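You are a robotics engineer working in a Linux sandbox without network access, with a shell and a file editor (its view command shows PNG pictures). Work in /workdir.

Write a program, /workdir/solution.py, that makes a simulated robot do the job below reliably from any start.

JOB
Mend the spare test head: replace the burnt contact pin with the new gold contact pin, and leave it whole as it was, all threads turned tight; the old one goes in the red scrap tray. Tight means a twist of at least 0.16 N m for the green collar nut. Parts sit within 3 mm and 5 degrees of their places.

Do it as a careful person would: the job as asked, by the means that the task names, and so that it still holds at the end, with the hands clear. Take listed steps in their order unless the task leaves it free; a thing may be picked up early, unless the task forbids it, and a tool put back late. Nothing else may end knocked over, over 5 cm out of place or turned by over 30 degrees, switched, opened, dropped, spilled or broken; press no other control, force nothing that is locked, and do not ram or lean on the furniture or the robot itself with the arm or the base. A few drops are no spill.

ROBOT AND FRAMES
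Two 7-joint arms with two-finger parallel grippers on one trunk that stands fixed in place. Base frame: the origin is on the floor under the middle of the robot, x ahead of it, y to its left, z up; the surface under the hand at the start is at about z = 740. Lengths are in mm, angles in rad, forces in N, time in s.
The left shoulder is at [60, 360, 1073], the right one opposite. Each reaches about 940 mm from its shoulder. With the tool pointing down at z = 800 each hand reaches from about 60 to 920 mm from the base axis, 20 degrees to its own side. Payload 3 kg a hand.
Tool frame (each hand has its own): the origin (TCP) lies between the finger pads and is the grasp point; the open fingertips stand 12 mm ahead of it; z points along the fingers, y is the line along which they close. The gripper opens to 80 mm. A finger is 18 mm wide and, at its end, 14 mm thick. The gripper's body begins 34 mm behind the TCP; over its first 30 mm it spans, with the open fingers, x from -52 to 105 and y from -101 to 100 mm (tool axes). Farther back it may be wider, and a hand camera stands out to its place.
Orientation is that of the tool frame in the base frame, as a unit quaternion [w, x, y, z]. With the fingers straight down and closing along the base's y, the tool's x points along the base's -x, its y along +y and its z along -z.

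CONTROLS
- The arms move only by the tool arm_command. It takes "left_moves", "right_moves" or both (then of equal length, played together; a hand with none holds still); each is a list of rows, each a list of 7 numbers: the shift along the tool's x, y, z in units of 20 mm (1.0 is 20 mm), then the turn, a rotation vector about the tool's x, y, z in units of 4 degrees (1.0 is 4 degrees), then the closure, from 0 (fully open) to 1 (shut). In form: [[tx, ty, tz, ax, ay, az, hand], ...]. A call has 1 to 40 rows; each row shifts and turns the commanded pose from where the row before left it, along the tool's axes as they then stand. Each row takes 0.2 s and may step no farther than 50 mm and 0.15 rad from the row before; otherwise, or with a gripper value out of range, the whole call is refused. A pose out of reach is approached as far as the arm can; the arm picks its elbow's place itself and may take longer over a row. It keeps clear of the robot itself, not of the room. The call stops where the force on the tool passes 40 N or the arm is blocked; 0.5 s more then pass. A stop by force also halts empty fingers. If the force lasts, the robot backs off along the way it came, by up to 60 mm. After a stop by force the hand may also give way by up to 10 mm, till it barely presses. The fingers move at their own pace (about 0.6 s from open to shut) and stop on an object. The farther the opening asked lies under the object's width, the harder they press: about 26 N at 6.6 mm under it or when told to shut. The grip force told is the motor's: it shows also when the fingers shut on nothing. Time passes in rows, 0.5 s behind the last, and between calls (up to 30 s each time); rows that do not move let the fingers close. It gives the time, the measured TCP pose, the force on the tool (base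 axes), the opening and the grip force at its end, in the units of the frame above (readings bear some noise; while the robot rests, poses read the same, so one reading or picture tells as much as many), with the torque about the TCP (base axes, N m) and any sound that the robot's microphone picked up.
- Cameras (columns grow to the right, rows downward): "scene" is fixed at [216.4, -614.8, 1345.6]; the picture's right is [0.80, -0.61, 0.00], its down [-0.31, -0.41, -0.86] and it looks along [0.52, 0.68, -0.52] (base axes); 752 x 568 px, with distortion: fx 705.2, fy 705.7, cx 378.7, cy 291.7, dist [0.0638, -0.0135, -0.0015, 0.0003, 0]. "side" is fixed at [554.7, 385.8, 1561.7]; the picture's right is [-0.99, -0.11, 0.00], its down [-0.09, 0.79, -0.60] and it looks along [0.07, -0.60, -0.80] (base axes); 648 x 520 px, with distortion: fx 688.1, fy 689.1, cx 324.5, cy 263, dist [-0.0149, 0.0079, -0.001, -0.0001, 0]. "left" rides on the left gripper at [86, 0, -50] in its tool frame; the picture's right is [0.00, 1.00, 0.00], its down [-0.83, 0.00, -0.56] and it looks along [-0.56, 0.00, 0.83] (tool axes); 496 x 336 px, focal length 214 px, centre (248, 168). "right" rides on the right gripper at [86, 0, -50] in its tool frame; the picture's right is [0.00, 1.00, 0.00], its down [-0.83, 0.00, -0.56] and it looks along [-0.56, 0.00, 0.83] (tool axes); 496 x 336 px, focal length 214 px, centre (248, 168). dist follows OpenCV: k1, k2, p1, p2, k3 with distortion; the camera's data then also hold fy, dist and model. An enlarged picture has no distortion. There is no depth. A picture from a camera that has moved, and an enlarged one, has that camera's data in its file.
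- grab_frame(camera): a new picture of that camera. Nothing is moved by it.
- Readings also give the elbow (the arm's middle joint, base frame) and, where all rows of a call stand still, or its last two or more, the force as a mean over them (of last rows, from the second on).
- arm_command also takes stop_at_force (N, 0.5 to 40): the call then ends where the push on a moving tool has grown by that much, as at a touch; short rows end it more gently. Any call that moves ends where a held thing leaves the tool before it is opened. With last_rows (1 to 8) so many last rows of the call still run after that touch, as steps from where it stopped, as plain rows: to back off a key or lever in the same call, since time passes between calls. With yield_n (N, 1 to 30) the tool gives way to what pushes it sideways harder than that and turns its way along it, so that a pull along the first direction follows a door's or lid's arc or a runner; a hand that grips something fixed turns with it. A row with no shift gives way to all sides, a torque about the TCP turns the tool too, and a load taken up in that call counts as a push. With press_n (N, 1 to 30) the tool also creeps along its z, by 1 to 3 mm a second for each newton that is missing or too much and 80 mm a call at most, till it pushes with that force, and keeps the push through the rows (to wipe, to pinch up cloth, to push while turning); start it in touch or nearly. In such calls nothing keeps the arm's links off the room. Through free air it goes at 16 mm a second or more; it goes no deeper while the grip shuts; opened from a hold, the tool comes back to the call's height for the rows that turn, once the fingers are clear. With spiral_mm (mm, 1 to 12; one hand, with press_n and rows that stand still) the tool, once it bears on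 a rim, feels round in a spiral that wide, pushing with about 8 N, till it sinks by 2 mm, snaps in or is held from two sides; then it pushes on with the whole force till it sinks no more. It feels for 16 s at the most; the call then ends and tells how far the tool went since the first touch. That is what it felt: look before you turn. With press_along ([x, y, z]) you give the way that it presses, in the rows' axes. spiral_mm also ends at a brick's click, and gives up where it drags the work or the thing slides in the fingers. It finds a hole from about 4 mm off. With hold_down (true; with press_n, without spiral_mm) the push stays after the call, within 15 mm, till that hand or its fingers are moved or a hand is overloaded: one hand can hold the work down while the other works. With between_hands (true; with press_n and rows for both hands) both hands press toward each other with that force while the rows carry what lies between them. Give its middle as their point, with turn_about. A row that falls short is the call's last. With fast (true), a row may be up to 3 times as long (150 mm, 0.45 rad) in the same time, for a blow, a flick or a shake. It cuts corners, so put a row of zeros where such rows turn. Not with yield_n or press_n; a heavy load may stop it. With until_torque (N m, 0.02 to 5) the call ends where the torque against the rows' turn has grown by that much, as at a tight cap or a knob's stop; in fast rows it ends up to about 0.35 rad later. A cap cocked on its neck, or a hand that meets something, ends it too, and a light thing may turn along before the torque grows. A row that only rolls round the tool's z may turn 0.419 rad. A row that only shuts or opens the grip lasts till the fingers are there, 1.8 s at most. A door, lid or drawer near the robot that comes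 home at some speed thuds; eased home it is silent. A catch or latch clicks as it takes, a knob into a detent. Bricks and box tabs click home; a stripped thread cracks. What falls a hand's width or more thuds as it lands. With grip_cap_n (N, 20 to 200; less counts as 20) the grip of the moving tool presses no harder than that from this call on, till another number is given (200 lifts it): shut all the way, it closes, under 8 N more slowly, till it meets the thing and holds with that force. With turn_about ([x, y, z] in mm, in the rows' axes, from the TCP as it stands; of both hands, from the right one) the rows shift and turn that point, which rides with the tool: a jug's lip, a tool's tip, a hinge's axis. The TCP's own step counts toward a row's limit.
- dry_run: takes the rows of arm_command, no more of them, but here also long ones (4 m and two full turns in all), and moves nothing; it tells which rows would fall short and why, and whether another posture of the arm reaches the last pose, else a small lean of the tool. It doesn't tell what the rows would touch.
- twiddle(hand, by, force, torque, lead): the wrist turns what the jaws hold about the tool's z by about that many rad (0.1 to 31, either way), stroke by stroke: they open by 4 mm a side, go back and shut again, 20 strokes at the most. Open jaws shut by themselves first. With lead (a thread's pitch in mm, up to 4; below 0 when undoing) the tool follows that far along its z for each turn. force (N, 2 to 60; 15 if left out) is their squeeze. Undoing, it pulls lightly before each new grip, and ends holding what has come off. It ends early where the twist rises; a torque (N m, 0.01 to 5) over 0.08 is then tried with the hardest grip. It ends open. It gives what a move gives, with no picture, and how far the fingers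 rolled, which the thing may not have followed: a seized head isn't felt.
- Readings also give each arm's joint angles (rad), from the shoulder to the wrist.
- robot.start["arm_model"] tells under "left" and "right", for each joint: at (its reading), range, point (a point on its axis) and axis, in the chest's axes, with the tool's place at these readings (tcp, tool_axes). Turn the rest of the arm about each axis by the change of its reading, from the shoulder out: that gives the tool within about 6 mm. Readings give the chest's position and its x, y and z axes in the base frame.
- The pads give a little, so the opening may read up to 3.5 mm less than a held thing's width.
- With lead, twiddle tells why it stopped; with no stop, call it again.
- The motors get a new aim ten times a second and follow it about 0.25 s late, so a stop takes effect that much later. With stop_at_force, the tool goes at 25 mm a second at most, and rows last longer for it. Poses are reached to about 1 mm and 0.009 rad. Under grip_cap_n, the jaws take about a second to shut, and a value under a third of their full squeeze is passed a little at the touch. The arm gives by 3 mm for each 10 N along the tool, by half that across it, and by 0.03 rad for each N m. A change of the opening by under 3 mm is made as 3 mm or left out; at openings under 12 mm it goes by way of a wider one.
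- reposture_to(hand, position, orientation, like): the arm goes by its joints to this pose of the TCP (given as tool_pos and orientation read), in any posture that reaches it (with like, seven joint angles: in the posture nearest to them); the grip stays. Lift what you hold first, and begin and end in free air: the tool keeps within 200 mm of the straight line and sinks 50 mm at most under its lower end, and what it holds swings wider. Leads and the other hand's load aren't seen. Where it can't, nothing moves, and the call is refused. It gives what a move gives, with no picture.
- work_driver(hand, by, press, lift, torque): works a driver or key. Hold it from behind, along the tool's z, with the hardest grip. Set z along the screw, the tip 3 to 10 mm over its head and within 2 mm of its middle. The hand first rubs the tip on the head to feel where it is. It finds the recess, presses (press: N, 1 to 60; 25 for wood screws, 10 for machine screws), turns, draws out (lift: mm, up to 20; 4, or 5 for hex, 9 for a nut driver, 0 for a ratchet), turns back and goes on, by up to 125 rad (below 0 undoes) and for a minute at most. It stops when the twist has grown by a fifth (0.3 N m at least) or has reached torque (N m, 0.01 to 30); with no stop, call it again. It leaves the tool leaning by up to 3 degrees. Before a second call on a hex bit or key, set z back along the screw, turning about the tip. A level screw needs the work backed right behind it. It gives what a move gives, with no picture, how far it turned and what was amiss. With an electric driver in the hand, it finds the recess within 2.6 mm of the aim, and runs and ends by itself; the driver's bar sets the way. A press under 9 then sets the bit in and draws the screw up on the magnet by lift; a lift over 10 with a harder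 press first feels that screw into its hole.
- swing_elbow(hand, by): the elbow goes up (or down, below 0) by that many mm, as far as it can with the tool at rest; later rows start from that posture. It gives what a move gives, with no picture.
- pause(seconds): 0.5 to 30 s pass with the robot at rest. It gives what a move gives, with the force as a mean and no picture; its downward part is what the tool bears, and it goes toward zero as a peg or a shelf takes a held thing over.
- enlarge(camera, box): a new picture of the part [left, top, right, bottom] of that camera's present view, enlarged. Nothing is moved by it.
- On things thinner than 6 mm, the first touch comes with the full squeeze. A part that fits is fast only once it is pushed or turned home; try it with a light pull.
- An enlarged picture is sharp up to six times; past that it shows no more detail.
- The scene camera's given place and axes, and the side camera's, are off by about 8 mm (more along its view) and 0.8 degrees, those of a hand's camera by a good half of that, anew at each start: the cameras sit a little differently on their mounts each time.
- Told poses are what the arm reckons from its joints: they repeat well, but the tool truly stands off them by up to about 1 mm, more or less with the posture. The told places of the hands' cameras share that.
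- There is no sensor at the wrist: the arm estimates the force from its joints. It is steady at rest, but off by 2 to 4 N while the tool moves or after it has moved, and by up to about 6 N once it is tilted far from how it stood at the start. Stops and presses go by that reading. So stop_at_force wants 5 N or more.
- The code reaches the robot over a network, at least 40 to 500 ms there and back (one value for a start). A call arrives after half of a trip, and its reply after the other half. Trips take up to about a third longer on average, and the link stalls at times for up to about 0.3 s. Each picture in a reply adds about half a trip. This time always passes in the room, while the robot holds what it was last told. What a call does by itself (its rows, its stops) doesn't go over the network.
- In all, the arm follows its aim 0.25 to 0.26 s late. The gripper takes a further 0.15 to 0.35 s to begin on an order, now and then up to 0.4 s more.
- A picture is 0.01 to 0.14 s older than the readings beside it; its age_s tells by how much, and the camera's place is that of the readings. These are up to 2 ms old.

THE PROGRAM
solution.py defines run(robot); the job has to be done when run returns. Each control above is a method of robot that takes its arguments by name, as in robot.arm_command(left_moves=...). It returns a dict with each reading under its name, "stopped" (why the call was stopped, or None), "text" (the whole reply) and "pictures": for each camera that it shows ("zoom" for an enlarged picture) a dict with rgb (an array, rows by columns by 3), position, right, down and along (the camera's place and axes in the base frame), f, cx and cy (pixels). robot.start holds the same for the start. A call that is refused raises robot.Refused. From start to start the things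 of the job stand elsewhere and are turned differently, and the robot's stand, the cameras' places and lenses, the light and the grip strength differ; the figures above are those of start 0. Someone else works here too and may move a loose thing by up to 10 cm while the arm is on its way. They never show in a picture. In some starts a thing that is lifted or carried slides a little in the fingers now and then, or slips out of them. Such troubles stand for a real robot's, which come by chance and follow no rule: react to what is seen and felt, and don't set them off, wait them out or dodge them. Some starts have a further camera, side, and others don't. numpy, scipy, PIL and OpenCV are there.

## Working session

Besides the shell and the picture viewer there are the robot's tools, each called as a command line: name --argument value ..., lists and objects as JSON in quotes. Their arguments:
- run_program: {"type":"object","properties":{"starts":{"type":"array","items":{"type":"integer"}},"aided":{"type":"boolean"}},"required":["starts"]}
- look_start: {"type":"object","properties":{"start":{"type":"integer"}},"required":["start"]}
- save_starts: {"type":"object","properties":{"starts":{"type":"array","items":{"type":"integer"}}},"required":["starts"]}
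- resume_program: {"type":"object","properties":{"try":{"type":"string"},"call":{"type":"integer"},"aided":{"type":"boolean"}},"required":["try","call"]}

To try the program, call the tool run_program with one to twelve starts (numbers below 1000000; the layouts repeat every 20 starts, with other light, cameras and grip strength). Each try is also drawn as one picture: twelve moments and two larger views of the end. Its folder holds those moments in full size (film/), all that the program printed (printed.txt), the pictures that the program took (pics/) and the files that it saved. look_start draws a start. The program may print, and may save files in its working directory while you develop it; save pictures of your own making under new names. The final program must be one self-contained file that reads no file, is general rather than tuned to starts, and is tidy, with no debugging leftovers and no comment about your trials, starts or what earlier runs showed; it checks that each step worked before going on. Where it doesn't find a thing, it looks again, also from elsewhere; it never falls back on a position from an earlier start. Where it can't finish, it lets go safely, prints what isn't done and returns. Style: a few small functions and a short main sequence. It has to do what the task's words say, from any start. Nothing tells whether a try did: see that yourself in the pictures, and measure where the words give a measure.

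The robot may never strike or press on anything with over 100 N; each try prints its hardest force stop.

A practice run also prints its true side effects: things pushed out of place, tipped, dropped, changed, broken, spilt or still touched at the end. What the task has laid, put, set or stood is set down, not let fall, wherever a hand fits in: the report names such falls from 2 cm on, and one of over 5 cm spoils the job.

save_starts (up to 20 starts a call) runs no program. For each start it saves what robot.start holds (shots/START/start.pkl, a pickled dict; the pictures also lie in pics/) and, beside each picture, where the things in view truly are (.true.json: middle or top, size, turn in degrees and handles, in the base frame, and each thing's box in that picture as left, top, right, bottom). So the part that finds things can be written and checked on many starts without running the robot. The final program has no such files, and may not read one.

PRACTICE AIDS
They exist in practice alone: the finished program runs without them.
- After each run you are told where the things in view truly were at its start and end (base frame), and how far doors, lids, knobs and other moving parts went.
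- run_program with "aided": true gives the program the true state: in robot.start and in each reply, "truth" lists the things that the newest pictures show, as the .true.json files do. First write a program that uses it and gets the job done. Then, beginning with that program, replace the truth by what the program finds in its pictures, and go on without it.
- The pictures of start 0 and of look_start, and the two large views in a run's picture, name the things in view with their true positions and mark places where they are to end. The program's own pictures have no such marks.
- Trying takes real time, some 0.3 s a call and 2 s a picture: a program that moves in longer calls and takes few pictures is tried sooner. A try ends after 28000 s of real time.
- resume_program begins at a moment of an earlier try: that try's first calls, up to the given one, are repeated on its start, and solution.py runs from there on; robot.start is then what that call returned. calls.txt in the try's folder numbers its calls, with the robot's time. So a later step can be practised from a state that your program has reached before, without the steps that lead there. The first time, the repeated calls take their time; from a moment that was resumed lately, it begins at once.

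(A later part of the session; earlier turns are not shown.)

View /workdir/runs/048_start245/film.png

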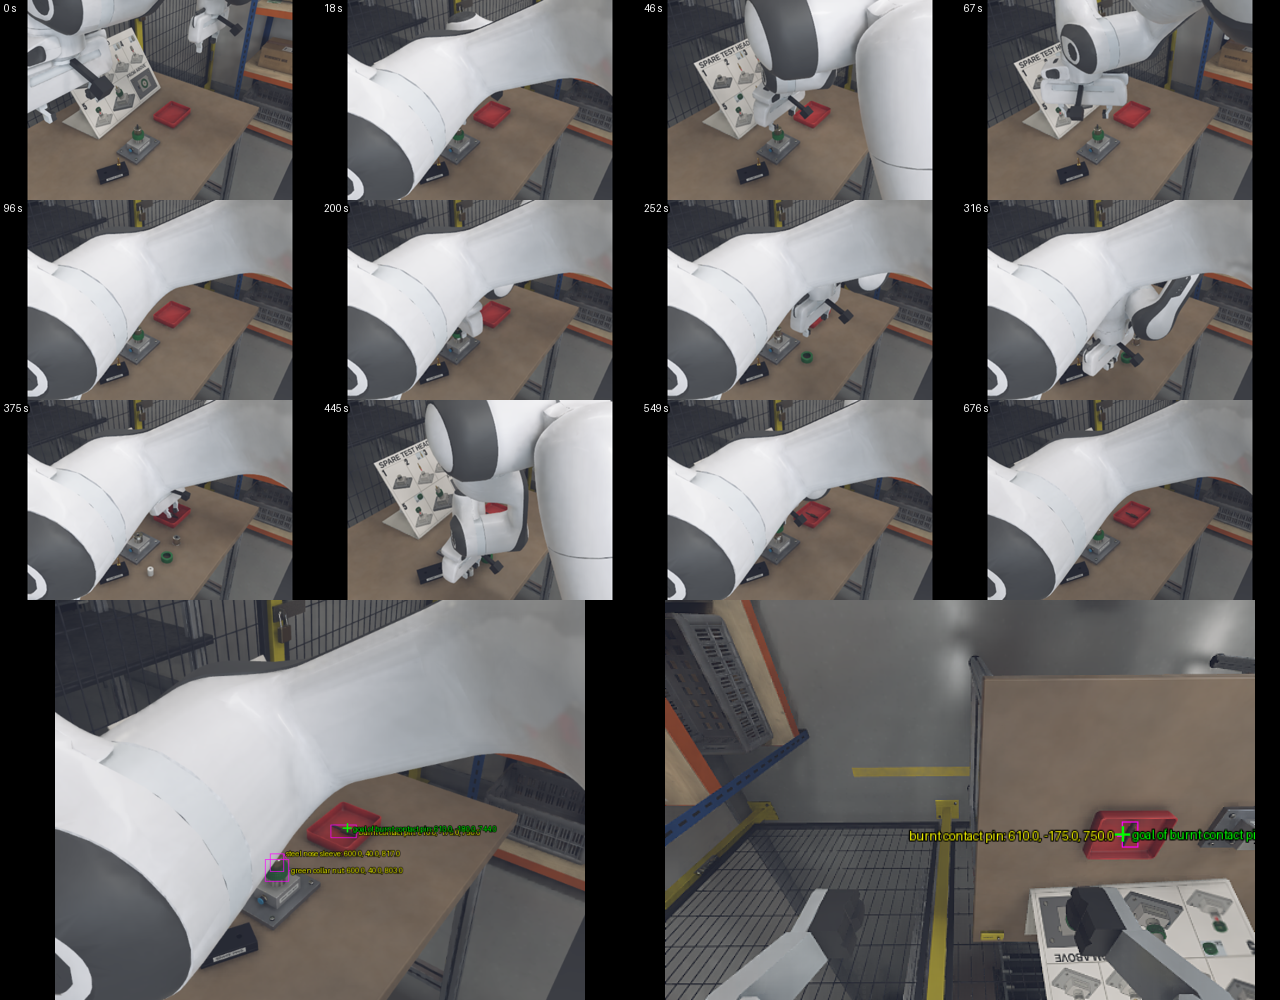

